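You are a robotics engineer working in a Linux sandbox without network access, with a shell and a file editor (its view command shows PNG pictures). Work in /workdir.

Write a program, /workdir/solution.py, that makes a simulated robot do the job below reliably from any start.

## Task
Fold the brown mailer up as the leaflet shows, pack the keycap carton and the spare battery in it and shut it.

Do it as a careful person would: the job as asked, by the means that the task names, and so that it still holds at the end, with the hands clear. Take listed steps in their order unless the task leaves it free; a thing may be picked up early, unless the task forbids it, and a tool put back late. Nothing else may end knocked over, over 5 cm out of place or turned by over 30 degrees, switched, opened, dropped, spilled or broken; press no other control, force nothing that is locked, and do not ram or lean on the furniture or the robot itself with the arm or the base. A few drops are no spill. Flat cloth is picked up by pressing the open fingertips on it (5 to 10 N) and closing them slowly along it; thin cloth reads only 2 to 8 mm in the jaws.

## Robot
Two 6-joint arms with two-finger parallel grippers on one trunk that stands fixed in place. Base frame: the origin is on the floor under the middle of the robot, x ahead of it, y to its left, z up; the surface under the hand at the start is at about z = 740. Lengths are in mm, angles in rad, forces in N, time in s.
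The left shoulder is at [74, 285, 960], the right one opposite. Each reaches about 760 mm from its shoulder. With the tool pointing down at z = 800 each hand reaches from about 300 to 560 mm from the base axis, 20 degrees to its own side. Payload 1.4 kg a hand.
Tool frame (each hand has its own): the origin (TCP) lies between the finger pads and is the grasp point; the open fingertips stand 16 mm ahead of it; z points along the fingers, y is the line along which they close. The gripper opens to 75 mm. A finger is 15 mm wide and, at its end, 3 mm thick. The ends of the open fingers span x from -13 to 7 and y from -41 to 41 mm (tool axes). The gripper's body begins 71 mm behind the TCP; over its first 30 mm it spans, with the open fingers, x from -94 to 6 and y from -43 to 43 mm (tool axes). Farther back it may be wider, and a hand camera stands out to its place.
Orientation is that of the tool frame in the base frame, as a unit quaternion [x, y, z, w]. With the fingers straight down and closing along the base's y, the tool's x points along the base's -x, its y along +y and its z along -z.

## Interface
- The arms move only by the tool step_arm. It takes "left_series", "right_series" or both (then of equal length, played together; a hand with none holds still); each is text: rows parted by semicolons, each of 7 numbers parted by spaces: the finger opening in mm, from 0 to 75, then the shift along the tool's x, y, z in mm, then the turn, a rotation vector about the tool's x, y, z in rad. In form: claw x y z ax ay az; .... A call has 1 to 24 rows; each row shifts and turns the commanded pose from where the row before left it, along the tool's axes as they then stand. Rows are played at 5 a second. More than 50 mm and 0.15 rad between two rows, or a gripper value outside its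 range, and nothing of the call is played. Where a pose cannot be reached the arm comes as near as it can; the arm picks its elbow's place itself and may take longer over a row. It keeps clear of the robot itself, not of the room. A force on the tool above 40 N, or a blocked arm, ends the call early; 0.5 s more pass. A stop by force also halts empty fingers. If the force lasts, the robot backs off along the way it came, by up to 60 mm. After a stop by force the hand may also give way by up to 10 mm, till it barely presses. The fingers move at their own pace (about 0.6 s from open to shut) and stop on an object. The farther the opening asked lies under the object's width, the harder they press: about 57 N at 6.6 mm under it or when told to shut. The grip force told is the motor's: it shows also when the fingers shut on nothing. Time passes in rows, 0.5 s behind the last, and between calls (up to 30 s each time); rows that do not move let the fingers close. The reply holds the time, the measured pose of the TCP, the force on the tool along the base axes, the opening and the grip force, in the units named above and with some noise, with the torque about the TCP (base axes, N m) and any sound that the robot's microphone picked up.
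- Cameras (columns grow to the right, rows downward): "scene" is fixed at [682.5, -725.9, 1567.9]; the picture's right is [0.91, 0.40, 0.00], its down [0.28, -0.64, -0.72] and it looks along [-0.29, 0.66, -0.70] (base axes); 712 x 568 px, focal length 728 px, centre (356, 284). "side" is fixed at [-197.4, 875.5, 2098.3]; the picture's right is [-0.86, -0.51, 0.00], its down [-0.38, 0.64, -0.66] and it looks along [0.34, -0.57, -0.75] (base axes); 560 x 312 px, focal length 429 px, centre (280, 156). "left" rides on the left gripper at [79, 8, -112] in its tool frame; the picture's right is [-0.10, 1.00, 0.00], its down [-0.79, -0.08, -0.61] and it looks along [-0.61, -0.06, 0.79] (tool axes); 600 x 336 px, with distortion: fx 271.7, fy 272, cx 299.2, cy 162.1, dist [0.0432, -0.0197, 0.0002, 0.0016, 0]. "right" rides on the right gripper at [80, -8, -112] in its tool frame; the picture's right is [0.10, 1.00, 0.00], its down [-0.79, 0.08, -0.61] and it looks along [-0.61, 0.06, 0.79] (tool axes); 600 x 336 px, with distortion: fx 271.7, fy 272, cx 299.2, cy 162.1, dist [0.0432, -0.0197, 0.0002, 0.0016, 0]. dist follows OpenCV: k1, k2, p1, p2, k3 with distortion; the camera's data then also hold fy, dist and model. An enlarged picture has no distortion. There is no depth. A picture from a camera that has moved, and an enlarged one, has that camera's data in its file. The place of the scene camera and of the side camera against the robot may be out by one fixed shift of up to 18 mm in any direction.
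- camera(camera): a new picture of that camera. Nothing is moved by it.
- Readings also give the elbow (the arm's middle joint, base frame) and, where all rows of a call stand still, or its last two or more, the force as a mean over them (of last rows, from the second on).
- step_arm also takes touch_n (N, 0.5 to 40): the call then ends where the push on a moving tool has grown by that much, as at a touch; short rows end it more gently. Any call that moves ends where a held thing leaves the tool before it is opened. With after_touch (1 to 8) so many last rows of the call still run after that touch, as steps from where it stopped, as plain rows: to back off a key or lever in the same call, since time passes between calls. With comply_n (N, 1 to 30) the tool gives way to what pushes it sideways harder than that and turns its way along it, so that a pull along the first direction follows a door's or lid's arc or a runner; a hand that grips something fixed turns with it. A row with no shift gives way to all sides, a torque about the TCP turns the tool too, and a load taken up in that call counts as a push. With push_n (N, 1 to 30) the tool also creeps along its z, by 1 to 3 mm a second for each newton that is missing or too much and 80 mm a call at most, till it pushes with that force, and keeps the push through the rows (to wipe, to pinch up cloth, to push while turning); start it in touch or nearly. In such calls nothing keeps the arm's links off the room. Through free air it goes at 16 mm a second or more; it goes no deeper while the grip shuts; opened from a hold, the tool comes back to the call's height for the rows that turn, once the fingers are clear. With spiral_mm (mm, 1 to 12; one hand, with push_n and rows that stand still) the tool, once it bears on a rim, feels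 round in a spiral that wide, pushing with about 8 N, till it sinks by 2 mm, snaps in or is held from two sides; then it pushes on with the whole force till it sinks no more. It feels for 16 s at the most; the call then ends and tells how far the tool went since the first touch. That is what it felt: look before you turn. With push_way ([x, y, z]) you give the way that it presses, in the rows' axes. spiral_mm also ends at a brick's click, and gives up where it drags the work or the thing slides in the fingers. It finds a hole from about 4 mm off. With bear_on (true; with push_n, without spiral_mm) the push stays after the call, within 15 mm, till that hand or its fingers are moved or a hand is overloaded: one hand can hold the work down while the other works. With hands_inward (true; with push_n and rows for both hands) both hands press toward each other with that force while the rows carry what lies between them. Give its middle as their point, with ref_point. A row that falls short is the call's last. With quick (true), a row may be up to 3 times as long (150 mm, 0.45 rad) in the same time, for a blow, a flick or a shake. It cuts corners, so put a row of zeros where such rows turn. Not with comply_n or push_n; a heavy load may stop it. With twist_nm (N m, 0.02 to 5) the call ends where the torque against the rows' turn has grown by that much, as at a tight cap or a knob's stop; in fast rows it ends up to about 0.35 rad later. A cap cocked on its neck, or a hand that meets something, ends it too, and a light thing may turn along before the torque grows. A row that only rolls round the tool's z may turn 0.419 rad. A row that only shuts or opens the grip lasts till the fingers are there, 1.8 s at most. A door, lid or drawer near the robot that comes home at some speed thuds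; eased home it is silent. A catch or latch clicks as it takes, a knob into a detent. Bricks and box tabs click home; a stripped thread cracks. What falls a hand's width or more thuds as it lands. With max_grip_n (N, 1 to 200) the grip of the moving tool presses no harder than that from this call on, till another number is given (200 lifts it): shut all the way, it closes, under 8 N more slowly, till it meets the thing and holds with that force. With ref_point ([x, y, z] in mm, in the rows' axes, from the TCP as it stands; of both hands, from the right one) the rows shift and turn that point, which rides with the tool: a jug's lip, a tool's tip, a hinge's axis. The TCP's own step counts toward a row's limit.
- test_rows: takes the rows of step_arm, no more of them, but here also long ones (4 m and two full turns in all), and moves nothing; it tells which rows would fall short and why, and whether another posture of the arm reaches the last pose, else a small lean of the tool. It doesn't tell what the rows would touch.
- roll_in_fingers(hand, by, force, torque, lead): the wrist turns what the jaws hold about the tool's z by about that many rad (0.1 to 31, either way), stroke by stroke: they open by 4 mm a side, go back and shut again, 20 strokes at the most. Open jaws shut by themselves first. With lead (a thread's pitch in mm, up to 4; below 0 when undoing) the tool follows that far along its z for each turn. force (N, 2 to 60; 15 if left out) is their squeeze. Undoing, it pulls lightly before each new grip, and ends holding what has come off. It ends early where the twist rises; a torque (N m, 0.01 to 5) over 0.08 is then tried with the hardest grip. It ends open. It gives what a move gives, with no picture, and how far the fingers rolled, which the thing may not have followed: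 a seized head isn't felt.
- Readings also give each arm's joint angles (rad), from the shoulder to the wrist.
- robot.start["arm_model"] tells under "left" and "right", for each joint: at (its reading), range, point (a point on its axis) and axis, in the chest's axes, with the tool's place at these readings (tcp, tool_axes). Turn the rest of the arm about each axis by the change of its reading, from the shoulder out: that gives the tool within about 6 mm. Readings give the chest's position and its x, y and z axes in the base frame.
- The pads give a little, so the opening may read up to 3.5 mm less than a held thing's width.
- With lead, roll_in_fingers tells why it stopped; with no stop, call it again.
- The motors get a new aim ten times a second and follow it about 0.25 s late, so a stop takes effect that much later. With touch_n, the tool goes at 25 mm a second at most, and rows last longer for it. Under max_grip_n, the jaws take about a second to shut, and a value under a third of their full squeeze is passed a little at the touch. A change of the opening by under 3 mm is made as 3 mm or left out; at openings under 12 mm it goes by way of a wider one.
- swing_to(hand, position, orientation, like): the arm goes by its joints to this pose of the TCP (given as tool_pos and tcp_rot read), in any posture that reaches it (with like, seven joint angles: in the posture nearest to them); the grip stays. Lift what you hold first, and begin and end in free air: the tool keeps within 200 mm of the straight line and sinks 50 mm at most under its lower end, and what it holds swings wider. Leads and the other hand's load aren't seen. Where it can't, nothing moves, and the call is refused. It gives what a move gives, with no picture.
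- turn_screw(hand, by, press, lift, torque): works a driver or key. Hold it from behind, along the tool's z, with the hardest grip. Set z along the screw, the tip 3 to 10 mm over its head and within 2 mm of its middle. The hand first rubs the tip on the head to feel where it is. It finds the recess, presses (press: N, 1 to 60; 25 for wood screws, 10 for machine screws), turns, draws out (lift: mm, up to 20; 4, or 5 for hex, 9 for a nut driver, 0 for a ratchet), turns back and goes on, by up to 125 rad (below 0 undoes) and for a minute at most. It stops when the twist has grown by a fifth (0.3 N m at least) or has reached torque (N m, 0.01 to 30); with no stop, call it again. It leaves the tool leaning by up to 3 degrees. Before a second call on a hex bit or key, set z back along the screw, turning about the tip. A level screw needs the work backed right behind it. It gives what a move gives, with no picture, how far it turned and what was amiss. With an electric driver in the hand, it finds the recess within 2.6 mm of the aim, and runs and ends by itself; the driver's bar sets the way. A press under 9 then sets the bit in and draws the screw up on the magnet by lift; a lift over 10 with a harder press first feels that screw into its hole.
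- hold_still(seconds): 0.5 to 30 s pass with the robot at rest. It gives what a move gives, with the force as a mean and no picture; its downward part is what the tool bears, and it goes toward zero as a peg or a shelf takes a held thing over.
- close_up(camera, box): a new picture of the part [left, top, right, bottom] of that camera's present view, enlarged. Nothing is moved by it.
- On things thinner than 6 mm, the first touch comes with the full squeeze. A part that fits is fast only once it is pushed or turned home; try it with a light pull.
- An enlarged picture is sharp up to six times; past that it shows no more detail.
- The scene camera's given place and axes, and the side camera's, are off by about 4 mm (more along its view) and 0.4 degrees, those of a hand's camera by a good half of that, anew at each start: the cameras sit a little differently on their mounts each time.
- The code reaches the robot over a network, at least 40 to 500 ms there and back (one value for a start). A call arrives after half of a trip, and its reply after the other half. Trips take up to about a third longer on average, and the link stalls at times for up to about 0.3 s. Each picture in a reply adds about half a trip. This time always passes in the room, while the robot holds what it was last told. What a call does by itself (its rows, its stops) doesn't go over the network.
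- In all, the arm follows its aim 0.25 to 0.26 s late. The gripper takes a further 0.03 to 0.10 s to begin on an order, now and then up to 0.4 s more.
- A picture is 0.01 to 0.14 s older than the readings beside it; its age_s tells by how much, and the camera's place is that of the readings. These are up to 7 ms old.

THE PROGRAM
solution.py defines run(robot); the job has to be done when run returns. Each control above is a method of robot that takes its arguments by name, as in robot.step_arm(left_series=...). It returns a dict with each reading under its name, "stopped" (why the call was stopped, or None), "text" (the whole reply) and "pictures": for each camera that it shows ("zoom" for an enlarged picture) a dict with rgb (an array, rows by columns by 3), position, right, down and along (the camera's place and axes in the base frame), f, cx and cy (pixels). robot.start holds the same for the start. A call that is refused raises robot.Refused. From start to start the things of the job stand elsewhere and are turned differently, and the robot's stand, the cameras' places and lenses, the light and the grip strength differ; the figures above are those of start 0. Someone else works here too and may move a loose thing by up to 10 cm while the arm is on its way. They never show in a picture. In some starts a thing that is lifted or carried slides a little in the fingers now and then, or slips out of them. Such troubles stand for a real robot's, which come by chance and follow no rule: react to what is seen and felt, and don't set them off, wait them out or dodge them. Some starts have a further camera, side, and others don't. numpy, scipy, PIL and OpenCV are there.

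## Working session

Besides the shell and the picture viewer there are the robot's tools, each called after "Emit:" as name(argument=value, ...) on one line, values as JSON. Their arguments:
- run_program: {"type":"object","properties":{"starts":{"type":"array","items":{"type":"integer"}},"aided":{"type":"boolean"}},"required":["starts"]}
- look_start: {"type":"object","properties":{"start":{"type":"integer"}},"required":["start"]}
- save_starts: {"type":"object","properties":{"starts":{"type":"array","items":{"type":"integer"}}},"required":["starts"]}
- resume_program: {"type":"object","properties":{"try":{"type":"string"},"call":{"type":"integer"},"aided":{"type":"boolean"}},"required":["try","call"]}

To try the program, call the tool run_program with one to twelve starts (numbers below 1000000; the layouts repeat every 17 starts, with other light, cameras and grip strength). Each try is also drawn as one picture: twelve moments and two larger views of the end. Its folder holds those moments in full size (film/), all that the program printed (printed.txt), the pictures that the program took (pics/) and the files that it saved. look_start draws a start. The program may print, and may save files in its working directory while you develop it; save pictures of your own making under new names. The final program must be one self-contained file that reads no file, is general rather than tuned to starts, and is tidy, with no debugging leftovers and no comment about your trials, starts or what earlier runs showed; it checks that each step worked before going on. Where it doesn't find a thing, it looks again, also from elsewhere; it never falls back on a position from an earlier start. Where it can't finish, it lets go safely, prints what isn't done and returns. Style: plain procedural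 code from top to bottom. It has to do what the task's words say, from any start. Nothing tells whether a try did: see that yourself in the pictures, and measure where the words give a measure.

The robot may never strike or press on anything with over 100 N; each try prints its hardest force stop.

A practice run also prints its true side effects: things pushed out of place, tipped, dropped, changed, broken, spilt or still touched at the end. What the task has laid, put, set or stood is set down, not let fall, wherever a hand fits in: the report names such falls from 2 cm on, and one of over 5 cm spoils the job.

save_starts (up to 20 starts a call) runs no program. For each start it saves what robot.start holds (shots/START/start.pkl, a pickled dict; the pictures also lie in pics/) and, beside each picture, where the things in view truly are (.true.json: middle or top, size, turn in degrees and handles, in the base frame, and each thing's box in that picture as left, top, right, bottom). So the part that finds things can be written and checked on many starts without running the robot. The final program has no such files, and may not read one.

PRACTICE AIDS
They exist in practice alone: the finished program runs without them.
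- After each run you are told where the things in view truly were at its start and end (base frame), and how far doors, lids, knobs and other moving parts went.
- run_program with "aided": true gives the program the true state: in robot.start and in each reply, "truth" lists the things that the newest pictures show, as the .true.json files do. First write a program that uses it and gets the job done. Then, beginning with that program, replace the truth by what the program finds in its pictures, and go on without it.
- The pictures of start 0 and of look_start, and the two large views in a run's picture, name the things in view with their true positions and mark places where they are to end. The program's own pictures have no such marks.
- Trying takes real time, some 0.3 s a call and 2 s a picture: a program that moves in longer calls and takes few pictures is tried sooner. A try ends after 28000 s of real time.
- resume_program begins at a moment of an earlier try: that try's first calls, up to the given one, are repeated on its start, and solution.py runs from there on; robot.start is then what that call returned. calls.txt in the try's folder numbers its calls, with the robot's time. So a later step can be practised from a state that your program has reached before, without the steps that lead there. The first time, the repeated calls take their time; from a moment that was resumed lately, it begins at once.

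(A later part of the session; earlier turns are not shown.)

```bash
cd /workdir && cat src/b_model.py src/c_see.py
```

```text
# ---------------------------------------------------------------- the mailer's shape

def panel_outlines():
    """For each panel of the flat blank: its parent, a point on its crease, the way out from it and its outline."""
    def both_sides(half):
        return half + [(-x, y) for x, y in half[::-1]]

    panels = {
        "floor": (None, None, None, both_sides([(86, -54), (88.3, -54), (88.3, 54), (86, 54)])),
        "front": ("floor", (0, -54), (0, -1), both_sides([(0.1, -103.6), (5.5, -105), (9.3, -109), (10.8, -114.7), (85, -114.7), (85, -54)])),
        "back": ("floor", (0, 54), (0, 1), both_sides([(85, 54), (85, 115)])),
        "lid": ("back", (0, 115), (0, 1), both_sides([(76.7, 115), (76.7, 220)])),
        "tuck": ("lid", (0, 220), (0, 1), both_sides([(73, 220), (73, 252), (71.3, 261), (66.5, 268.5), (59, 273.5), (50, 275.3)]))}
    ear = [(85, 57), (131.8, 57), (135, 60.4), (135, 97), (109.8, 111.4), (85, 112.9)]
    wing = [(76.7, 118), (86, 119.5), (94, 123.5), (102, 130), (129, 162.3), (129, 195.2), (76.7, 213.8)]
    inner = [(156.1, -51.4), (215.3, -48.4), (215.3, -38), (218, -36), (218, -21), (215.3, -19)]
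    for sign, end in ((1, "right "), (-1, "left ")):
        for name, parent, outline in (
                ("front ear", "front", [(x, -y) for x, y in ear[::-1]]), ("back ear", "back", ear), ("wing", "lid", wing),
                ("outer", "floor", [(88.3, -55.4), (149.3, -55.4), (149.3, 55.4), (88.3, 55.4)]),
                ("top", end + "outer", [(149.3, -51.6), (156.1, -51.6), (156.1, 51.6), (149.3, 51.6)]),
                ("inner", end + "top", inner + [(x, -y) for x, y in inner[::-1]])):
            panels[end + name] = parent, (sign * outline[0][0], 0), (sign, 0), [(sign * x, y) for x, y in outline][::sign]
    return panels


PANELS = panel_outlines()
NAMES = list(PANELS)
SLOTS = [[(sx * x, sy * y) for x, y in ((79.6, 17.2), (84.3, 17.2), (84.3, 39.8), (79.6, 39.8))][::-sx * sy] for sx in (-1, 1) for sy in (-1, 1)]


def border_points(ring, step=4):
    """Points along an outline, with the outward direction at each."""
    ring, points = np.array(ring, float), []
    for a, b in zip(ring, np.roll(ring, -1, 0)):
        count = int(np.linalg.norm(b - a) / step)
        points += [[*(a + (b - a) * (i + 0.5) / count), *unit(b - a)[::-1] * [1, -1]] for i in range(count)]
    return np.array(points)


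def rim_table():
    """Rows of panel number, x, y, outward x, y and whether it is the panel's own crease; and masks of the panels' faces."""
    rows, faces = [], np.zeros((len(NAMES), 420, 460), np.uint8)
    for i, (name, (parent, at, out, outline)) in enumerate(PANELS.items()):
        cv2.fillPoly(faces[i], [np.round((np.array(outline) + [230, 130]) * 8).astype(np.int32)], 1, shift=3)
        for point in np.vstack([border_points(ring) for ring in [outline] + (SLOTS if parent is None else [])]):
            if not any(abs((point[:2] - c[1]) @ c[2]) < 0.3 for c in PANELS.values() if c[0] == name):
                rows.append([i, *point, parent is not None and abs((point[:2] - at) @ out) < 0.3])
    return np.array(rows), faces


def carried_by():
    """carried[i, j] is 1 where panel i turns with the crease of panel j."""
    carried = np.eye(len(NAMES))
    for i, name in enumerate(NAMES[1:], 1):
        carried[i] += carried[NAMES.index(PANELS[name][0])]
    return carried[:, 1:]


RIM, FACES = rim_table()
CARRIED = carried_by()


def folded(angles, R=np.eye(3), p=ZERO):
    """Each panel's turn and shift for these crease angles; the flat card's middle plane is at z = 1.5."""
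    poses = {"floor": (R, p)}
    for name, (parent, at, out, _) in list(PANELS.items())[1:]:
        Q, crease, (R, p) = turn([out[1], -out[0], 0], angles.get(name, 0)), np.array([*at, 1.5]), poses[parent]
        poses[name] = R @ Q, R @ (crease - Q @ crease) + p
    return poses


# ---------------------------------------------------------------- seeing
# One vector S["x"] holds all that is estimated: for each arm six errors each of its foot, its joints' readings and
# its camera's mount; six of the scene camera's mount; the mailer's x, y and yaw; and the angles of its creases.

SLOT = {"left": 0, "right": 18, "scene": 36}
BOX = 42
CREASE = {name: BOX + 3 + i for i, name in enumerate(NAMES[1:])}
SIZE = BOX + 3 + len(CREASE)
FIRST_GUESS = np.r_[np.tile(np.eye(18)[4] * -0.75, 2), np.zeros(SIZE - 36)]
FIRST_DOUBT = np.array(([2, 2, 2.5, 0.2, 0.3, 0.2, 0.6, 0.35, 0.35, 2, 2, 2] + [2] * 3 + [0.15] * 3) * 2 + [12] * 3 + [0.5] * 3)
BINS = 8


def make_view(picture, camera):
    """A picture's colours as logarithms, where it shows the dark hands, its edges, and the camera's mount."""
    logs = cv2.GaussianBlur(np.log(picture["rgb"].astype(np.float32) + 8), (0, 0), 0.7)
    colour = np.dstack([logs.mean(2), 6 * (logs[..., 0] - logs[..., 1]), 4 * (logs[..., 1] - logs[..., 2])])
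    smooth = cv2.GaussianBlur(colour, (0, 0), 1.5)
    tint = smooth[..., 1] / 6 + smooth[..., 2] / 4
    dark = cv2.morphologyEx(((smooth[..., 0] < 4.45) & (tint < 0.36)).astype(np.uint8), cv2.MORPH_OPEN, np.ones((5, 5)))
    view = dict(camera=camera, rgb=picture["rgb"], colour=colour, tint=tint, dark=cv2.dilate(dark, np.ones((9, 9))) > 0,
                f=np.array([picture["f"], picture.get("fy", picture["f"])]), centre=np.array([picture["cx"], picture["cy"]]),
                lens=picture.get("dist", [0] * 5), p=np.array(picture["position"], float), doubt=0.02,
                R=np.column_stack([picture[axis] for axis in ("right", "down", "along")]))
    if camera in HANDS:
        p, R = read_pose(camera)
        view.update(q=true_joints(camera) - offsets(camera), p=R.T @ (view["p"] - p), R=R.T @ view["R"],
                    doubt=0.08 + 0.04 * np.linalg.norm(S["push"][camera]))
    return aim_view(view, S["x"])


def twist(axis, point):
    return np.radians(np.hstack([cross(point, axis), axis]))


def aim_view(view, x, own=np.zeros(6)):
    """Puts the camera where the estimate has it; notes how it moves with each of its parameters."""
    k = SLOT[view["camera"]]
    mount, p, R, twists = x[k:k + 6] + own, ZERO, np.eye(3), []
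    if view["camera"] in HANDS:
        p, R, points, axes = chain(view["camera"], view["q"] + np.radians(x[k + 6:k + 12] + own), x[k:k + 6])
        mount, twists = x[k + 12:k + 18], [np.eye(3, 6), twist(np.eye(3), points[0]), twist(axes, points)]
    view["eye"] = p + R @ (view["p"] + mount[:3])
    view["axes"] = R @ rot(np.radians(mount[3:])) @ view["R"]
    view["twists"] = np.vstack(twists + [R.T @ np.eye(3, 6), twist(R.T, view["eye"])])
    return view


def project(view, points):
    """Pixel positions, and whether they lie in the picture and clear of the hands."""
    d = (points - view["eye"]) @ view["axes"]
    ahead = d[..., 2] > 0.5 * np.linalg.norm(d, axis=-1)
    x, y = np.moveaxis(d[..., :2] / np.where(ahead, d[..., 2], 1e4)[..., None], -1, 0)
    k1, k2, p1, p2, k3 = view["lens"]
    r2 = x * x + y * y
    scale = 1 + r2 * (k1 + r2 * (k2 + r2 * k3)) + 2 * (p1 * y + p2 * x)
    uv = view["centre"] + view["f"] * np.stack([x * scale + p2 * r2, y * scale + p1 * r2], -1)
    inside = (uv > 3).all(-1) & (uv < np.array(view["dark"].shape[::-1]) - 3).all(-1)
    return uv, ahead & inside & ~view["dark"][pixel(view, uv)]


def pixel(view, uv):
    rows, columns = view["dark"].shape
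    return np.clip(uv[..., 1], 0, rows - 1).astype(int), np.clip(uv[..., 0], 0, columns - 1).astype(int)


def sample(image, uv):
    flat = uv.reshape(-1, 2).astype(np.float32) - 0.5
    padded = np.vstack([flat, np.zeros((500 - len(flat) % 500, 2), np.float32)]).reshape(-1, 500, 2)
    values = cv2.remap(image, padded[..., 0], padded[..., 1], cv2.INTER_LINEAR, borderMode=cv2.BORDER_REPLICATE)
    return values.reshape(-1, *image.shape[2:])[:len(flat)].reshape(uv.shape[:-1] + image.shape[2:])


def panel_poses(x):
    poses = folded({name: x[i] for name, i in CREASE.items()}, turn(UP, x[BOX + 2]), np.array([x[BOX], x[BOX + 1], TABLE]))
    return np.array([R for R, _ in poses.values()]), np.array([p for _, p in poses.values()])


def visible_edges(x, eye):
    """The cut edges and bent creases that can be seen from eye: their panels, points and directions."""
    Q, t = panel_poses(x)
    panel, crease = RIM[:, 0].astype(int), RIM[:, 5] > 0
    local_eye = np.einsum("pji,pj->pi", Q, eye - t) - 1.5 * UP
    flat, out = np.c_[RIM[:, 1:3], 0 * panel], np.c_[RIM[:, 3:5], 0 * panel]
    sight = local_eye[panel] - flat
    near, facing = np.sign(sight[:, 2:]) * UP, (sight * out).sum(1)
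    bend = np.radians(x[BOX + 2 + panel]) * crease
    outside = (sight[:, 2] < 0) | (facing * np.sin(bend) > sight[:, 2] * np.cos(bend))
    corner = out * np.sin(bend / 2)[:, None] - UP * np.cos(bend / 2)[:, None]
    groups = [(~crease, near), (~crease & (facing > 0), -near), ((bend > 0.7) & outside, corner)]
    index = np.concatenate([np.flatnonzero(use) for use, _ in groups])
    panel, flat = panel[index], flat[index] + 1.5 * (UP + np.vstack([off[use] for use, off in groups]))
    points = np.einsum("nij,nj->ni", Q[panel], flat) + t[panel]
    rays = (points - eye) @ Q
    share = -local_eye[:, 2:] / np.where(abs(rays[..., 2]) < 1e-6, 1e-6, rays[..., 2])
    hit = np.clip(local_eye[:, None, :2] + share[..., None] * rays[..., :2] + [230.5, 130.5], 0, [459, 419]).astype(int)
    before = (share > 0) & ((1 - share) * np.linalg.norm(points - eye, axis=1) > 4) & (abs(local_eye[:, 2:] + rays[..., 2]) > 1.6)
    seen = ~(before & (FACES[np.arange(len(Q))[:, None], hit[..., 1], hit[..., 0]] > 0)).any(0)
    return panel[seen], points[seen], np.einsum("nij,nj->ni", Q[panel], cross(UP, out[index]))[seen]


def in_picture(view, x):
    """The visible edge points that fall in the picture, with their pixels and their directions there."""
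    panel, points, along = visible_edges(x, view["eye"])
    uv, ok = project(view, points)
    step = project(view, points[ok] + along[ok])[0] - uv[ok]
    return panel[ok], points[ok], uv[ok], step / (np.linalg.norm(step, axis=1)[:, None] + 1e-9)


def edge_offsets(view, uv, along, width):
    """How far across each of the model's edges the picture shows one, within about width pixels; and how surely."""
    offsets_tried = np.arange(-np.ceil(3 * width) - 1, np.ceil(3 * width) + 1.1, 0.5)
    probes = uv[:, None] + offsets_tried[:, None] * (along[:, ::-1] * [1, -1])[:, None]
    profile = sum(sample(view["colour"], probes + k * along[:, None]) for k in (-2, 0, 2)) / 3
    strength = np.linalg.norm(profile[:, 4:] - profile[:, :-4], axis=2) * ~view["dark"][pixel(view, probes[:, 2:-2])]
    strength = np.minimum(strength, 0.5) ** 2
    weight = (strength / (strength.max(1, keepdims=True) + 0.01)) ** 1.5 * np.exp(-0.5 * (offsets_tried[2:-2] / width) ** 2)
    total = weight.sum(1)
    return weight @ offsets_tried[2:-2] / (total + 1e-9), total / (total + 0.3)


def edge_rows(view, x, width, seen_at=None):
    """The edges' misses in pixels, their weights, and how they change with the estimate."""
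    panel, points, uv, along = in_picture(view, x)
    across = along[:, ::-1] * [1, -1]
    if seen_at is None:
        miss, weight = edge_offsets(view, uv, along, width)
        weight = weight / np.sqrt(1 + (2 * miss / width) ** 2)
    else:
        miss, weight = ((project(view, carry(points, x[BOX:BOX + 3], seen_at))[0] - uv) * across).sum(1), np.ones(len(uv))
    slope = np.stack([((project(view, points + 0.1 * e)[0] - uv) * across).sum(1) for e in np.eye(3)], 1) * 10
    wrench = np.hstack([slope, cross(points, slope)])
    Q, t = panel_poses(x)
    creases = [twist(Q[i] @ [out[1], -out[0], 0], Q[i] @ [*at, 1.5] + t[i]) for i, (_, at, out, _) in list(enumerate(PANELS.values()))[1:]]
    J, k = np.zeros((len(uv), SIZE)), SLOT[view["camera"]]
    J[:, k:k + len(view["twists"])] = -wrench @ view["twists"].T
    J[:, BOX:BOX + 3] = np.c_[slope[:, :2], wrench @ twist(UP, t[0])]
    J[:, BOX + 3:] = wrench @ np.array(creases).T * CARRIED[panel]
    return J, miss, weight / max(width, 2) ** 2


def carry(points, old, new):
    """Points that ride along as the mailer goes from one pose to another."""
    return (points - [old[0], old[1], 0]) @ turn(UP, new[2] - old[2]).T + [new[0], new[1], 0]


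def fit(views, doubt, widths=(3, 3, 2, 2, 1.5, 1.5, 1, 1, 1), learn=False):
    """Draws the estimate onto the pictures' edges; doubt is how far the mailer's pose and angles may be out."""
    count = SIZE + 6 * len(views)
    prior = np.diag(1 / np.r_[np.ones(BOX), doubt, np.repeat([view["doubt"] for view in views], 6)] ** 2)
    prior[:BOX, :BOX] = np.linalg.inv(S["doubt"])
    first = np.r_[S["x"], np.zeros(count - SIZE)]
    x = first.copy()
    for width in widths:
        H, pull = prior.copy(), prior @ (first - x)
        for i, view in enumerate(views):
            own, k = slice(SIZE + 6 * i, SIZE + 6 * i + 6), SLOT[view["camera"]] + 6 * (view["camera"] in HANDS)
            rows, miss, weight = edge_rows(aim_view(view, x, x[own]), x, width, view.get("seen at") if width > 4 else None)
            J = np.hstack([rows, np.zeros((len(rows), count - SIZE))])
            J[:, own] = rows[:, k:k + 6]
            H += J.T @ (J * weight[:, None])
            pull += J.T @ (weight * miss)
        x += np.linalg.solve(H, pull)
    spread = np.linalg.inv(H)
    S["x"][BOX:] = x[BOX:SIZE]
    if learn:
        S["x"][:BOX], S["doubt"] = x[:BOX], spread[:BOX, :BOX]
    return np.sqrt(np.diag(spread))[BOX:SIZE]


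def evidence(view, reach):
    """For each direction, from -1 to 1 at each pixel: does an edge run that way within reach pixels?"""
    if reach not in view:
        smooth = cv2.GaussianBlur(view["colour"], (0, 0), 0.8)
        dx, dy = cv2.Sobel(smooth, -1, 1, 0) / 8, cv2.Sobel(smooth, -1, 0, 1) / 8
        xx, xy, yy = [cv2.GaussianBlur((a * b).sum(2) * ~view["dark"], (0, 0), 1.2) for a, b in ((dx, dx), (dx, dy), (dy, dy))]
        maps = []
        for c, s in zip(*cos_sin(np.arange(BINS) * 360 / BINS)):
            lined_up = np.sqrt(np.maximum(float(c) * (yy - xx) - 2 * float(s) * xy - 0.6 * (xx + yy), 0) / 0.4)
            near = cv2.dilate(lined_up, cv2.getStructuringElement(cv2.MORPH_ELLIPSE, (2 * reach - 1,) * 2))
            maps.append(cv2.GaussianBlur(np.clip(np.log2(near / 0.025 + 1e-3), -1, 1), (0, 0), 0.5 * reach))
        view[reach] = np.array(maps)
    return view[reach]


def direction_bin(along):
    return np.round(np.arctan2(along[..., 1], along[..., 0]) / np.pi * BINS).astype(int) % BINS


def agreement(views, x, reach=2):
    """For each panel, the edge evidence along it and the number of its points in view."""
    total, count = np.zeros(len(NAMES)), np.zeros(len(NAMES))
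    for view in views:
        panel, _, uv, along = in_picture(view, x)
        total += np.bincount(panel, evidence(view, reach)[(direction_bin(along), *pixel(view, uv))], len(NAMES))
        count += np.bincount(panel, minlength=len(NAMES))
    return total, count


def top_view(view, image, grid):
    uv, ok = project(view, grid)
    return sample(image, uv), ok


def table_grid(height, cell):
    x, y = np.meshgrid(np.arange(0, 900, cell), np.arange(-750, 750, cell), indexing="ij")
    return np.dstack([x, y, np.full(x.shape, TABLE + height)])


def outline_scores(view, yaws, cell=4):
    """How well the flat blank's outline fits this picture, for each yaw and each place of its middle on the table."""
    colour, ok = top_view(view, cv2.GaussianBlur(view["colour"], (0, 0), 1), table_grid(2, cell))
    card = cv2.GaussianBlur(colour @ np.float32([-0.5, 1, -0.5]), (0, 0), 1)
    slope = np.dstack([cv2.Sobel(card, -1, 0, 1), cv2.Sobel(card, -1, 1, 0)]) / 8
    slope *= (cv2.erode(ok.astype(np.uint8), np.ones((3, 3))) / (np.linalg.norm(slope, axis=2) + 0.03))[..., None]
    blank, scores = np.pad(FACES.max(0), ((160, 0), (60, 60))).astype(np.float32), []
    blank = cv2.resize(cv2.morphologyEx(blank, cv2.MORPH_CLOSE, np.ones((5, 5))), None, fx=1 / cell, fy=1 / cell, interpolation=cv2.INTER_AREA).T
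    for yaw in yaws:
        turned = cv2.warpAffine(blank, cv2.getRotationMatrix2D((len(blank) // 2,) * 2, float(yaw), 1), blank.shape)
        edges = [cv2.Sobel(turned, -1, 0, 1) / 8, cv2.Sobel(turned, -1, 1, 0) / 8]
        scores.append(sum(cv2.filter2D(slope[..., i], -1, edges[i], borderType=cv2.BORDER_CONSTANT) for i in (0, 1)))
    return np.array(scores)


def best_pose(scores, yaws, cell=4):
    k, i, j = np.unravel_index(scores.argmax(), scores.shape)
    return np.array([i * cell, j * cell - 750, yaws[k]], float)


def find_blank(views):
    """Searches the whole table for the flat blank, and notes where each picture alone would put it."""
    yaws = np.arange(-180, 180, 4)
    total = sum(np.array([cv2.dilate(layer, np.ones((9, 9))) for layer in outline_scores(view, yaws)]) for view in views)
    S["x"][BOX:BOX + 3] = best_pose(total, yaws)
    return total.max() / total[abs(wrap(yaws - S["x"][BOX + 2])) > 20].max()


def fit_blank(views):
    """Fits the flat blank's pose, and with it what is wrong in the joints' readings and the cameras' mounts."""
    pose, yaws = S["x"][BOX:BOX + 3], S["x"][BOX + 2] + np.arange(-10, 11, 2)
    nearby = np.linalg.norm(table_grid(0, 4)[..., :2] - pose[:2], axis=2) < 60
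    for view in views:
        view["seen at"] = best_pose(outline_scores(aim_view(view, S["x"]), yaws) * nearby, yaws)
    fit(views, np.r_[50, 50, 10, np.full(len(CREASE), 0.1)], (5, 4, 4, 4, 3, 3, 3, 2, 2, 1.5, 1.5, 1, 1, 1), learn=True)
```

```bash
cd /workdir && cat dev/steps.py
```

```text
def hold(p, R, f=15, above=50):
    p = np.array(p, float)
    return way(p + above * UP, R, 0), [way(p + 10 * UP, R), way(p, R, mm=5), way(p, R, F=-f * UP)], [way(p, R), way(p + 12 * UP, R)]
def edge_lift(E, n, R, g, f):
    at = face(R, n, g / 2) + [6, 0, 0]; T = lambda d, z, f=0, fz=0, **k: way(E + n * d + UP * z, R, g, at, -n * f + UP * fz, **k)
    return T(8, 35), [T(8, 6), T(8, -1, mm=4), T(-1, -1, mm=4)], [T(-2, -1, f * .6, -7, n=4), T(-2, -1, f, -2, n=3), T(-2, -1, f, 0, n=2)]
def arc(hinge, out, R, g, toward, pad=True):
    def A(a, along, r, fr=0, ft=0, dz=0, R=R, g=g, mm=8, fx=0):
        c, s = cs(a); u = out * c + UP * s; t = UP * c - out * s
        return way(np.array(hinge, float) + along + u * r + UP * dz, R, g, face(R, toward, g / 2) + [6, 0, 0] if pad else face(R, toward, g / 2 + 2.5), t * ft - u * fr + X_ * fx, mm=mm, pad=1)
    return A
def pad(n, back, rock, yaw):
    """the hand over an edge with outward normal n: leaning outward by back, then along the edge toward the camera's side by rock"""
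    e = np.cross(UP, n) * np.sign(np.cross(UP, n) @ [1, -1, 0]); s = np.sign(np.cross(e, -n)[2])
    return rot(s * UP * np.radians(yaw)) @ tilt(tilt(down(e), e, rock), n, back)
def front_wall(test=0):
    S['side'] = 1
    RH = tilt(down([-.3, -1, 0]), [-1, .3, 0], 35); PH = np.array([-14, 38, 2.]); h0, h1, h2 = hold(PH, RH, 16)
    K = lambda f, n=4: way(PH, RH, F=[0, -f, -16], n=n)
    def P(a, fr, ft, rock, yaw, deep=0, r=60., dz=0, g=62, X=55, fz=0, **k):
        R = pad(-Y_, 7, rock, yaw); c, s = cs(a); u = UP * s - Y_ * c; t = UP * c + Y_ * s
        return way([X, -54, dz] + u * r, R, g, face(R, -Y_, g / 2) + [6.5, 0, -deep], t * ft - u * fr + UP * fz, pad=1, **k)
    jmove(hold=h0, work=P(0, 0, 0, 0, -9, r=70, dz=35)); move(hold=h1, work=[P(0, 0, 0, 0, -9, r=70, dz=6)])
    w = P(0, 0, 0, 0, -9, r=68, dz=-3, mm=4); move(work=[w]); z = where("work", w["at"])[2] - .5; print("table", z)
    move(hold=[K(4, 6)], work=[P(0, 0, 0, 0, -9, r=66, dz=z, n=1), P(0, 3, 0, 0, -9, dz=z, fz=-1, n=3), P(0, 8, 0, 0, -9, dz=z, fz=-1.5, n=3)]); truth("touch", upd=False, at=w["at"])
    move(work=[P(0, 8, 0, 24, -9, dz=z, fz=-3, n=8)]); truth("rocked", upd=False, at=w["at"])
    move(work=[P(0, 8, 0, 24, 4, dz=z, fz=-2, n=5)]); truth("yawed", upd=False, at=w["at"])
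    move(work=[P(6, 8, 1.8, 24, 4, 5, n=3), P(16, 8, 4.4, 24, 4, 5, n=3), P(30, 7, 4.6, 24, 4, 5, n=4)]); expect(front=30); truth("front 30", upd=False, at=w["at"])
    move(work=[P(55, 4, 4.6, 26, 0, 8, n=5)]); expect(front=55); truth("front 55", upd=False); need(front=(35, 99))
    R1 = ori(0, 30, -5); A = arc([48, -54, 0], -Y_, R1, 40, -Y_)
    move(hold=[K(3)], work=[P(70, 1, 4.5, 28, 0, 14, g=55, mm=5), A(90, 15 * X_, 46, 0, 5, R=R1, g=40)]); expect(front=90); truth("front 90", upd=False)
    expect(front=130); move(work=[A(120, 15 * X_, 50, 0, 5, R=R1, g=34), A(144, 15 * X_, 52, 0, 10, R=R1, g=34)]); truth("front pressed", upd=False)
    wait(12); truth("front held", upd=False)
    expect(front=90); move(hold=[K(0)], work=[A(130, 15 * X_, 52, 0, 2, R=R1, g=34), A(100, 15 * X_, 52, R=R1, g=34), A(80, 15 * X_, 52, R=R1, g=34), A(80, 15 * X_, 100, R=R1, g=34, mm=20)]); truth("front rest")
    move(hold=h2 + [way([-40, 30, 90], RH)], work=[way([150, -20, 120], R1)])
def back_wall():
    S['side'] = 1
    n = np.array([.335, .942, 0]); e = np.array([.942, -.335, 0])
    RH = ori(180, -20, -26); R_in = ori(180, -20, -5); PH = np.array([-8, -16, 2.]); h0, h1, h2 = hold(PH, RH, 16)
    K = lambda f: way(PH, RH, F=f * n - 16 * UP, n=4)
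    R = tilt(tilt(down(e), e, 10), n, 5); a0, a1, a2 = edge_lift(np.array([96, 207, 0]), n, R, 62, 5)
    jmove(hold=way(PH + [-25, 5, 80], R_in, 0), work=a0); move(hold=[way(PH + [0, 3, 10], R_in), way(PH + [0, 0, 8], RH)] + h1[1:], work=a1[:1])
    A = arc([0, 54, 0], Y_, R, 62, n); move(work=a1[1:]); move(hold=[K(2)], work=a2)
    move(work=[A(a, 95 * X_, 150, 4.8, 1.7, -1, mm=4, fx=-1.7) for a in (10, 22)]); expect(back=22); truth("back 22", upd=False)
    move(work=[A(35, 95 * X_, 150, 4.8, 1.7, -1, mm=4, fx=-1.7)]); expect(back=35); truth("back peak", upd=False)
    expect(back=8); move(hold=[K(0)], work=[A(22, 95 * X_, 153, 1, .5, -2), A(15, 98 * X_, 160), A(15, 108 * X_, 165)])
    truth("back lifted"); need(back=(1.5, 99))
    R0 = tilt(down(e), e, 35); R1 = ori(0, 35, 0); R2 = ori(0, 35, 22)
    A = arc([0, 54, 0], Y_, R0, 0, -Y_, False)
    move(work=[A(20, 110 * X_, 180, mm=20), A(8, 105 * X_, 170, dz=-16, mm=15), A(8, 85 * X_, 160, dz=-16), A(8, 83 * X_, 158, 4, 0, -16)])
    expect(back=0); move(work=[A(25, 83 * X_, 156, 4, 1.5, -16, mm=6), A(45, 83 * X_, 154, 3, 1.5, -16), A(60, 83 * X_, 152, 2, 1.5, -16, mm=12),
                A(75, 83 * X_, 135, 1, 1.5, R=R1, mm=12), A(90, 83 * X_, 130, 1, 1.5, R=R2, mm=12), A(105, 80 * X_, 115, 1, 1.7, R=R2, mm=12), A(115, 70 * X_, 85, 1, 2.3, R=R2, mm=12), A(122, 62 * X_, 55, 1, 3.5, R=R2, mm=12), A(142, 62 * X_, 55, 0, 10, R=R2)])
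    truth("back pressed", ("work",), upd=False)
    wait(12); truth("back held", upd=False)
    move(work=[A(125, 62 * X_, 55, 0, 2, R=R2), A(95, 62 * X_, 55, R=R2), A(60, 62 * X_, 55, R=R2, mm=15), A(60, 170 * X_, 60, R=R2, mm=40)])
    expect(back=88, lid=-15); move(work=[way([190, 70, 55], R1), way([190, -15, 55], ori(0, 25, 0))]); truth("back rest", ("work", "scene"))
    move(hold=h2[:1] + [way(PH + [0, 3, 8], RH), way([-30, -5, 10], ori(180, -25, -10))]); truth("walls", ("work", "scene"))
def box_pose(): return S["bp"][:2].copy(), np.degrees(np.arctan2(S["bR"][1, 0], S["bR"][0, 0]))
def drag(c, yaw, f=6):
    S["side"] = 1; pts = np.array([[-170, -15, 2.], [170, -15, 2.]]); Rs = [ori(180, -20, 0), ori(0, 20, 0)]
    W = lambda dz, f=0, **k: [way(p + dz * UP, R, 0, F=-f * UP, **k) for p, R in zip(pts, Rs)]
    both = lambda P: move(left=[p[0] for p in P], right=[p[1] for p in P])
    jmove(left=W(60)[0], right=W(60)[1])
    for attempt in range(3):
        c0, y0 = box_pose()
        if np.linalg.norm(c - c0) < 6 and abs(yaw - y0) < 2: break
        P = [W(10), W(0, mm=5), W(0, f)]; N = int(max(3, np.linalg.norm(c - c0) / 12 + abs(yaw - y0) / 4))
        for k in range(1, N + 1):
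            set_box(c0 + (np.array(c) - c0) * k / N, y0 + (yaw - y0) * k / N); w = W(0, n=1)
            for i in (0, 1): w[i]["F"] = unit(w[i]["p"] - P[-1][i]["p"]) * .4 * (f + .5) - f * UP
            P.append(w)
        both(P + [[dict(w, n=2) for w in P[-1]], W(0, f), W(0), W(30)]); truth("dragged", ("right",))
    both([W(60)])
def ang(n): return S["ang"].get(n if n in PANELS else n + "RL"[S["side"] < 0], 0)
def model():
    return folded({n: ang(n[:-1] if n[-1] == "R" else n) for n in PANELS})
def ear(wall, rows, secs):
    e = wall[0] + "ear"; Q, t = model()[wall]; sg = 1 if wall == "back" else -1
    def P(phi, r, s, roll, x, y, f=0, **k):
        c, sn = cs(phi)
        return way(Q @ [85 + r * c, sg * (54 + s), 1.5 + r * sn] + t, ori(roll, x, y), 0, F=f * Q @ [-sn, 0, c], **k)
    W = [P(*r) for r in rows]
    move(work=W[:2]); truth(e + " start", upd=False)
    for w, r in zip(W[2:], rows[2:]):
        expect(**{e: r[0] + 15}); move(mm=10, work=[w])
        if r[0] in (35, 120, 155): truth("%s %d" % (e, r[0]), upd=False)
    wait(secs); truth(e + " held", ("work", "scene"), upd=False)
    expect(**{e: 135}); move(mm=12, work=[P(*r[:6]) for r in rows[-2:-3:-1]]); expect(**{e: 90})
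    move(mm=15, work=[P(*rows[-3][:6]), P(60, 60, 25, *rows[-3][3:6]), P(35, 100, 40, *rows[-3][3:6])]); truth(e + " rest")
FEAR = [(-22, 95, 30, -160, 30, -5), (-42, 48, 20, -160, 30, -10), (-10, 38, 18, -160, 30, -18, 1), (35, 37, 18, -160, 34, -12, 2), (80, 37, 18, -160, 35, 0, 2.3), (120, 37, 18, -160, 35, 10, 2.3), (155, 37, 18, -160, 35, 14, 2.3)]
BEAR = [(-14, 95, 22, -160, 28, 18), (-38, 46, 18, -160, 28, 22), (-10, 38, 18, -160, 28, 25, 1), (35, 37, 18, -160, 34, 10, 2), (80, 37, 18, -160, 35, -10, 2.3), (120, 37, 18, -160, 30, -20, 2.3), (155, 37, 18, -160, 30, -28, 2.3)]
def ears(secs=4):
    h0, h1, h2 = hold([-46, -3, 2], ori(180, -20, -8), 16, 90)
    move(hold=[way([-170, -10, 100], ori(180, -25, -8), 0), h0] + h1, work=[way([200, 0, 70], ori(-100, 25, 0), 0), way([190, 60, 45], ori(-160, 28, 10), 0)])
    ear("back", BEAR, secs); ear("front", FEAR, secs)
    move(hold=h2 + [h0, way([-170, -10, 100], ori(180, -25, -8), 0)], work=[way([190, -30, 100], ori(-90, 25, 0), 0), way([170, -10, 100], ori(0, 25, -8), 0)])
PH = np.array([-28, 0, 2.]); RH = ori(180, -32, -3)
def walls_in():
    R = ori(0, 35, 5)
    def E(wall, X=100, dy=5, f=0, lid=None):
        Q, t = folded(dict(back=wall, lid=ang("lid") if lid is None else lid))["lid"]
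        return way(Q @ [X, 205, 1.5] + t + [0, dy, -18], R, 0, F=-f * Y_)
    b = ang("back")
    move(work=[E(b, 190, 25), E(b, 100, 25)]); truth("behind wing", upd=False)
    expect(back=78); move(mm=12, work=[E(b), E(78, f=.5)]); expect(back=92); move(mm=12, work=[E(92, f=1.5)]); truth("back in", upd=False)
    expect(back=82); move(mm=15, work=[E(75), E(75, 190)])
    R = ori(0, 35, -8)
    def Q(a, r, off, f=0, X=60):
        c, s = cs(a); u = UP * s - Y_ * c; t = UP * c + Y_ * s
        return way([X, -54, 1.5] + u * r + t * off, R, 0, F=t * f)
    move(work=[way([190, -20, 90], R), Q(55, 55, -8, X=140), Q(55, 50, -8)]); expect(front=90)
    move(mm=12, work=[Q(75, 48, -6, 1), Q(90, 48, -6, 3)]); truth("front in", upd=False)
    expect(front=85); move(mm=15, work=[Q(60, 50, -8), Q(55, 55, -8, X=140), way([200, -30, 80], R)]); truth("walls in", ("work", "scene"))
def flap_up():
    K = lambda f, n=4: way(PH, RH, F=[f, 0, -16], n=n)
    def P(a, fr, ft, rock, yaw, deep=0, r=127., dz=0, g=62, fz=0, back=7, **k):
        R = pad(X_, back, rock, yaw); c, s = cs(a); u = UP * s + X_ * c; t = UP * c - X_ * s
        return way([88.3, -8, dz] + u * r, R, g, face(R, X_, g / 2) + [6.5, 0, -deep], t * ft - u * fr + UP * fz, pad=1, **k)
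    move(work=[P(0, 0, 0, 0, -9, r=137, dz=45), P(0, 0, 0, 0, -9, r=137, dz=6)])
    w = P(0, 0, 0, 0, -9, r=135, dz=-3, mm=4); move(work=[w]); z = where("work", w["at"])[2] - .5; print("table", z)
    move(hold=[K(3, 6)], work=[P(0, 0, 0, 0, -9, r=133, dz=z, n=1), P(0, 3, 0, 0, -9, dz=z, fz=-1, n=3), P(0, 6, 0, 0, -9, dz=z, fz=-1.5, n=3)]); truth("touch", upd=False, at=w["at"])
    move(work=[P(0, 6, 0, 24, -9, dz=z, fz=-3, n=8)]); truth("rocked", upd=False, at=w["at"])
    move(work=[P(0, 6, 0, 24, 4, dz=z, fz=-2, n=5)]); truth("yawed", upd=False, at=w["at"])
    expect(outer=30); move(work=[P(4, 5, .8, 24, 4, 5, n=3), P(14, 4, 1.4, 24, 4, 5, n=4), P(30, 3, 1.5, 24, 4, 5, n=5)]); truth("flap 30", upd=False, at=w["at"])
    expect(outer=55); move(work=[P(55, 1.5, 1.5, 26, 0, 10, n=6)]); truth("flap 55", upd=False); need(**{"outer" + "RL"[S["side"] < 0]: (30, 99)})
    expect(outer=80); move(hold=[K(1)], work=[P(85, 0, 1.5, 26, 0, 14, r=124, back=12, n=6)]); truth("flap 85", upd=False)
    expect(outer=60); move(work=[P(65, 0, 0, 26, 0, 14, r=126, back=12, mm=15), P(50, 0, 0, 26, 0, 0, r=150, back=12, mm=15)])
    expect(outer=45); move(work=[way([215, 0, 130], ori(-90, 25, -25), 0)]); truth("flap rest", ("work", "scene")); S["ang"]["outer" + "RL"[S["side"] < 0]] = 37
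def roll_in():
    K = lambda f, n=4: way(PH, RH, F=[f, 0, -16], n=n)
    def T(x, z, lx, g=0, F=(0, 0), **k):
        R = ori(-90, lx, -25); return way([x, 4, z], R, g, face(R, -X_, g / 2), [F[0], 0, F[1]], pad=1, **k)
    def O(a, r, lx, f):
        c, s = cs(a); return T(88.3 + r * c + 4 * s, 1.5 + r * s - 4 * c, lx, 0, (-f * s, f * c))
    def I(phi, lx, g, F, r=45):
        c, s = cs(phi); return T(88.3 - 6.8 * min(1, phi / 150) - r * s + 2 * c, 62.5 + r * c + 2 * s, lx, g, F)
    a = ang("outer")
    move(work=[O(a - 22, 135, 28, 0), O(a - 14, 105, 28, 0)])
    expect(outer=88); move(mm=12, work=[O(a, 105, 28, 1), O(70, 105, 25, 1.6), O(90, 106, 22, 2)]); truth("outer 90", upd=False)
    expect(outer=90, top=30, inner=15); move(mm=10, work=[I(20, 18, 12, (-3.3, -1.2)), I(45, 14, 45, (-2.5, -2.5))]); truth("roll 45", upd=False)
    expect(top=55, inner=35); move(mm=10, work=[I(65, 12, 64, (-1.5, -3.2)), I(90, 12, 62, (0, -3.5))]); truth("roll 90", upd=False)
    expect(top=70, inner=50); move(mm=8, work=[I(105, 11, 56, (-1, -3.4)), I(120, 10, 50, (-1.5, -3))]); truth("roll 120", upd=False)
    expect(top=80, inner=70); move(mm=8, work=[I(135, 9, 42, (-2, -2.5)), I(150, 8, 32, (-2.5, -2))]); truth("roll 150", upd=False)
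    seat()
def seat():
    K = lambda f, n=4: way(PH, RH, F=[f, 0, -16], n=n)
    R = ori(-90, 1, -25); C = lambda g, x=85, z=8.5, **k: way([x, 4, z], R, g, **k)
    expect(top=90, inner=90); move(mm=5, work=[C(31, 75, 10, F=[-2, 0, -1]), C(0, n=4), C(0, n=5)]); truth("pinched", upd=False); print("width", S["r"][hand("work") + "_grip_width"])
    R1 = ori(-90, 0, -43); palm = np.array([6, 0, -56.]); Pm = lambda z, f, g=9, **k: way([85, -20, z], R1, g, palm, -f * UP, **k)
    move(work=[C(9, n=4)]); move(work=[Pm(72, 0, mm=7), Pm(64, 4, n=3), Pm(64, 15, n=6), Pm(64, 15, n=2)]); truth("seated", upd=False)
    move(hold=[K(0, 6)], work=[Pm(66, 0, n=6), Pm(66, 0, 30, n=2), way([85, 0, 90], R, 30), way([170, -10, 100], ori(-45, 20, -15), 0)]); truth("up")
def world(p, R, g=None, at=TIP, F=ZERO, **k): return dict(p=np.array(p, float), R=R, g=g, at=at, F=np.array(F, float), **k)
def pick(c, yaw, width, back):
    h = hand("work"); c = np.array([c[0], c[1], 740.]); best = []
    for e in (hdir(yaw), -hdir(yaw)):
        R = tilt(down(e), e, back); q, err = reach(h, world(c, R)); best.append((abs(q[5]) + err, R))
    R = min(best, key=lambda b: b[0])[1]; z = 5 + 6.5 * np.sin(np.radians(back))
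    move(work=[world(S["bp"] + axes() @ [170, -10, 130], *fk(h, S["q"][h])[1:])]); jmove(work=world(c + 90 * UP, R, min(75, width + 24))); truth("over", upd=False)
    move(work=[world(c + 30 * UP, R), world(c + z * UP, R, mm=8)]); move(opts=dict(max_grip_n=20), work=[world(c + z * UP, R, 0, n=7)]); print("held", S["r"][h + "_grip_width"], S["r"][h + "_gripper_force"])
    move(work=[world(c + 25 * UP, R, mm=8), world(c + 110 * UP, R)]); return z
def place(x, y, R, z, width):
    jmove(work=way([170, -20, 115], R)); move(work=[way([x, y - 8, 105], R), way([x, y, 60], R, mm=15), way([x, y, z + 3], R, mm=8)]); truth("down", upd=False)
    move(opts=dict(max_grip_n=200), work=[way([x, y, z + 3], R, width + 5, n=4)]); move(work=[way([x, y, 40], R, mm=10), way([x, y - 8, 100], R), way([170, -20, 115], R)])
    T = truth("placed", ("work", "scene"))
    for n in ("spare battery", "keycap carton"):
        if n in T: print(n, S["bR"].T @ (np.array(T[n]["centre"]) + [*BIAS[:2], 0] - S["bp"]), T[n]["yaw"] - box_pose()[1], T[n].get("tilt"))
PC = np.array([-6, -8, 19.]); RC = ori(180, -30, -16)
def wing(L=68, peak=156, secs=3):
    Q, t = model()["lid"]; c, s = cs(L); R0 = frame([-s, -c, 0], [c, -s, 0])
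    def P(X, z, g, F=(0, 0), s=44, yaw=15, back=0, **k):
        R = Q @ rot(-Y_ * np.radians(yaw)) @ rot(-X_ * np.radians(back)) @ R0
        return way(Q @ [X, 115 + s, 1.5 + z] + t, R, g, face(R, Q[:, 2], g / 2), Q @ [F[0], 0, F[1]], pad=1, **k)
    def A(phi, g, f, d, r=40, skew=0, **k):
        c, s = cs(phi); c2, s2 = cs(phi + skew)
        return P(76.7 + r * c + d * s, r * s - d * c, g, (-f * s2, f * c2), **k)
    def both(*W):
        W = [dict(w, n=w.get("n", 4)) for w in W]
        move(work=W, hold=[way(PC, RC, F=-(axes().T @ w["F"]) * [.8, .8, 0] - 17 * UP, n=w["n"]) for w in W])
    o = dict(yaw=30, back=12)
    move(work=[P(175, 10, 50, s=90, yaw=30), P(160, -15, 50, s=65, **o), P(122, -22, 50, mm=15, **o)]); truth("behind wing", upd=False)
    expect(wing=15); both(A(0, 50, 1, 11, r=43, skew=45, n=2, **o), A(18, 50, 4, 4, skew=40, **o)); truth("wing 18", ("work", "scene"), upd=False)
    expect(wing=35); both(A(35, 50, 4.2, 3, skew=30, **o)); truth("wing 35", upd=False)
    expect(wing=55); both(A(55, 50, 4, 3, skew=20, yaw=25, back=8)); truth("wing 55", upd=False)
    expect(wing=90); both(A(90, 54, 3.8, 1.5)); truth("wing 90", upd=False)
    expect(wing=120); both(A(120, 50, 4, 1.5, skew=-20, s=48)); truth("wing 120", upd=False)
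    g = 52 * cs(peak - 15)[1] + 3; c, s = cs(peak)
    expect(wing=peak); both(P(43, 33, g + 4, (-3.5, -1), s=52), P(76.7 + 52 * c - 7, 52 * s - .5, g, (-1.5, 0), s=55, n=3)); truth("wing peak", ("work", "scene"), upd=False)
    wait(secs)
    expect(wing=120); both(P(45, 44, 56, s=55), P(75, 54, 62, s=55, n=3)); expect(wing=90); move(work=[P(110, 58, 62, s=58), P(165, 50, 62, s=85)]); truth("wing rest", ("work", "scene"))
def wings(sides=(1, -1), **k):
    for side in sides:
        S["side"] = side; h0, h1, h2 = hold(PC, RC, 17, 75)
        move(hold=[way([-150, -25, 110], RC, 0), h0] + h1, work=[way([200, 0, 130], ori(0, 35, -5), 50)])
        wing(**k)
        move(hold=h2 + [h0, way([-150, -25, 110], RC, 0)], work=[way([200, 0, 130], ori(0, 35, -5), 0)])
RV = ori(0, 45, -3)
def V(beta, psi, r, sr, mt=.2, ml=.18, up=0, gap=0, dy=0, fy=0, L=55, **k):
    c, s = cs(beta); c2, s2 = cs(beta - psi); H = np.array([18, 54, 62.5]); a = np.array([0, -c, s]); nt = np.array([0, s2, c2]); nl = np.array([0, s, c])
    p = H + 105 * a + r * np.array([0, -c2, s2]) + 1.5 * nt; y = H + sr * a + (1.5 + gap) * nl - p
    z = ori(0, L, -3)[:, 2]; y[0] = -(y @ z) / z[0]; R = frame(z, y=-y); g = min(75, np.linalg.norm(y))
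    nf = mt / r * 1000; nr = max(0, ml - nf * (r + 105 * cs(psi)[0]) / 1000) / sr * 1000
    return way(p + [0, dy, up], R, g, face(R, -Y_, g / 2) + [6.5, 0, 0], -nf * nt - nr * nl + fy * Y_, pad=1, **k)
def tuck_fold(L=48, peak=97):
    c, s = cs(L); R0 = frame([-s, -c, 0], [c, -s, 0]); b0 = 90 - ang("lid")
    def P(psi, beta, g, f=0, back=0, out=0, turn=0, r=33, **k):
        S["side"] = -1; T = folded(dict(back=90, lid=90 - beta, tuck=psi)); Q, t = T["tuck"]; Ql = T["lid"][0]; R = Q @ rot(X_ * np.radians(turn)) @ R0
        tip = Q @ ([27, 220 + r, 1.5] - out * R0[:, 2]) + t; crease = Q @ [27, 220, 1.5] + t
        w = way(crease, R, g, TIP + (Q @ R0).T @ (crease - tip), Ql @ [0, -f, -back], **k); S["side"] = 1
        return w
    move(left=[P(0, b0, 50, out=90, turn=15), P(0, b0, 50, out=0, turn=8, mm=15)]); truth("round tuck", ("left",), upd=False)
    expect(tuck=8); move(left=[P(8, b0, 0, n=5), P(8, b0, 0, n=3)]); truth("pinched", ("left",), upd=False); print("width", S["r"]["left_grip_width"])
    expect(tuck=peak); move(left=[P(25, b0, 0, 6, 1.5, n=4), P(60, b0, 0, 6, 1.5, n=6), P(peak, b0 + 2, 0, 6, 1.5, n=6)]); truth("tuck peak", ("left",), upd=False)
    b = b0 + 2
    move(right=[V(b, peak, 44, 100, 0, 0, up=50, gap=16, dy=-15), V(b, peak, 44, 100, 0, 0, up=35, gap=16), V(b, peak, 44, 100, 0, 0, up=10, gap=16, mm=15)]); truth("over tuck", ("left", "right"), upd=False)
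    move(right=[V(b, peak + 3, 44, 92, .17, 0, gap=12, fy=.5, n=5)], left=[P(peak, b, 0, 2, 0, n=5)]); truth("taken", ("left",), upd=False)
    move(left=[P(peak, b, 18, n=4), P(peak, b, 18, r=65, out=12, mm=12), P(85, b, 18, r=70, out=40)]); truth("left out", ("left", "right"), upd=False)
def shut():
    expect(tuck=112); move(mm=8, right=[V(109, 112, 42, 78, ml=0, gap=2)]); truth("116", ("left", "right"), upd=False)
    move(left=[way([-200, -10, 120], ori(180, -40, -10), 75)])
    for w in (V(97, 112, 42, 70), V(80, 112, 42, 56), V(62, 112, 42, 42), V(48, 113, 42, 36, L=50), V(37, 116, 42, 34, L=45), V(28, 113, 40, 32, mt=.15, L=45)):
        move(mm=10, work=[w]); truth("down", ("hold",), upd=False, at=w["at"])
    Rr = lambda Y, beta, f, **k: way([14, Y, 64 + (54 - Y) * np.tan(np.radians(beta))], RV, 75, face(RV, Y_, 37.5) + [6.5, 0, 0], -f * np.array([0, *cs(beta)[::-1]]), pad=1, **k)
    for w in (Rr(22, 20, 6), Rr(10, 10, 5), Rr(-10, 0, 6), Rr(-10, 0, 10)):
        move(mm=6, work=[w]); truth("shut", ("hold",), upd=False, at=w["at"])
    wait(5); move(work=[Rr(-10, 0, 0), Rr(-10, 50, 0, mm=10)]); truth("free", ("hold", "work")); wait(10); truth("end", ("hold", "work", "scene"))
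```

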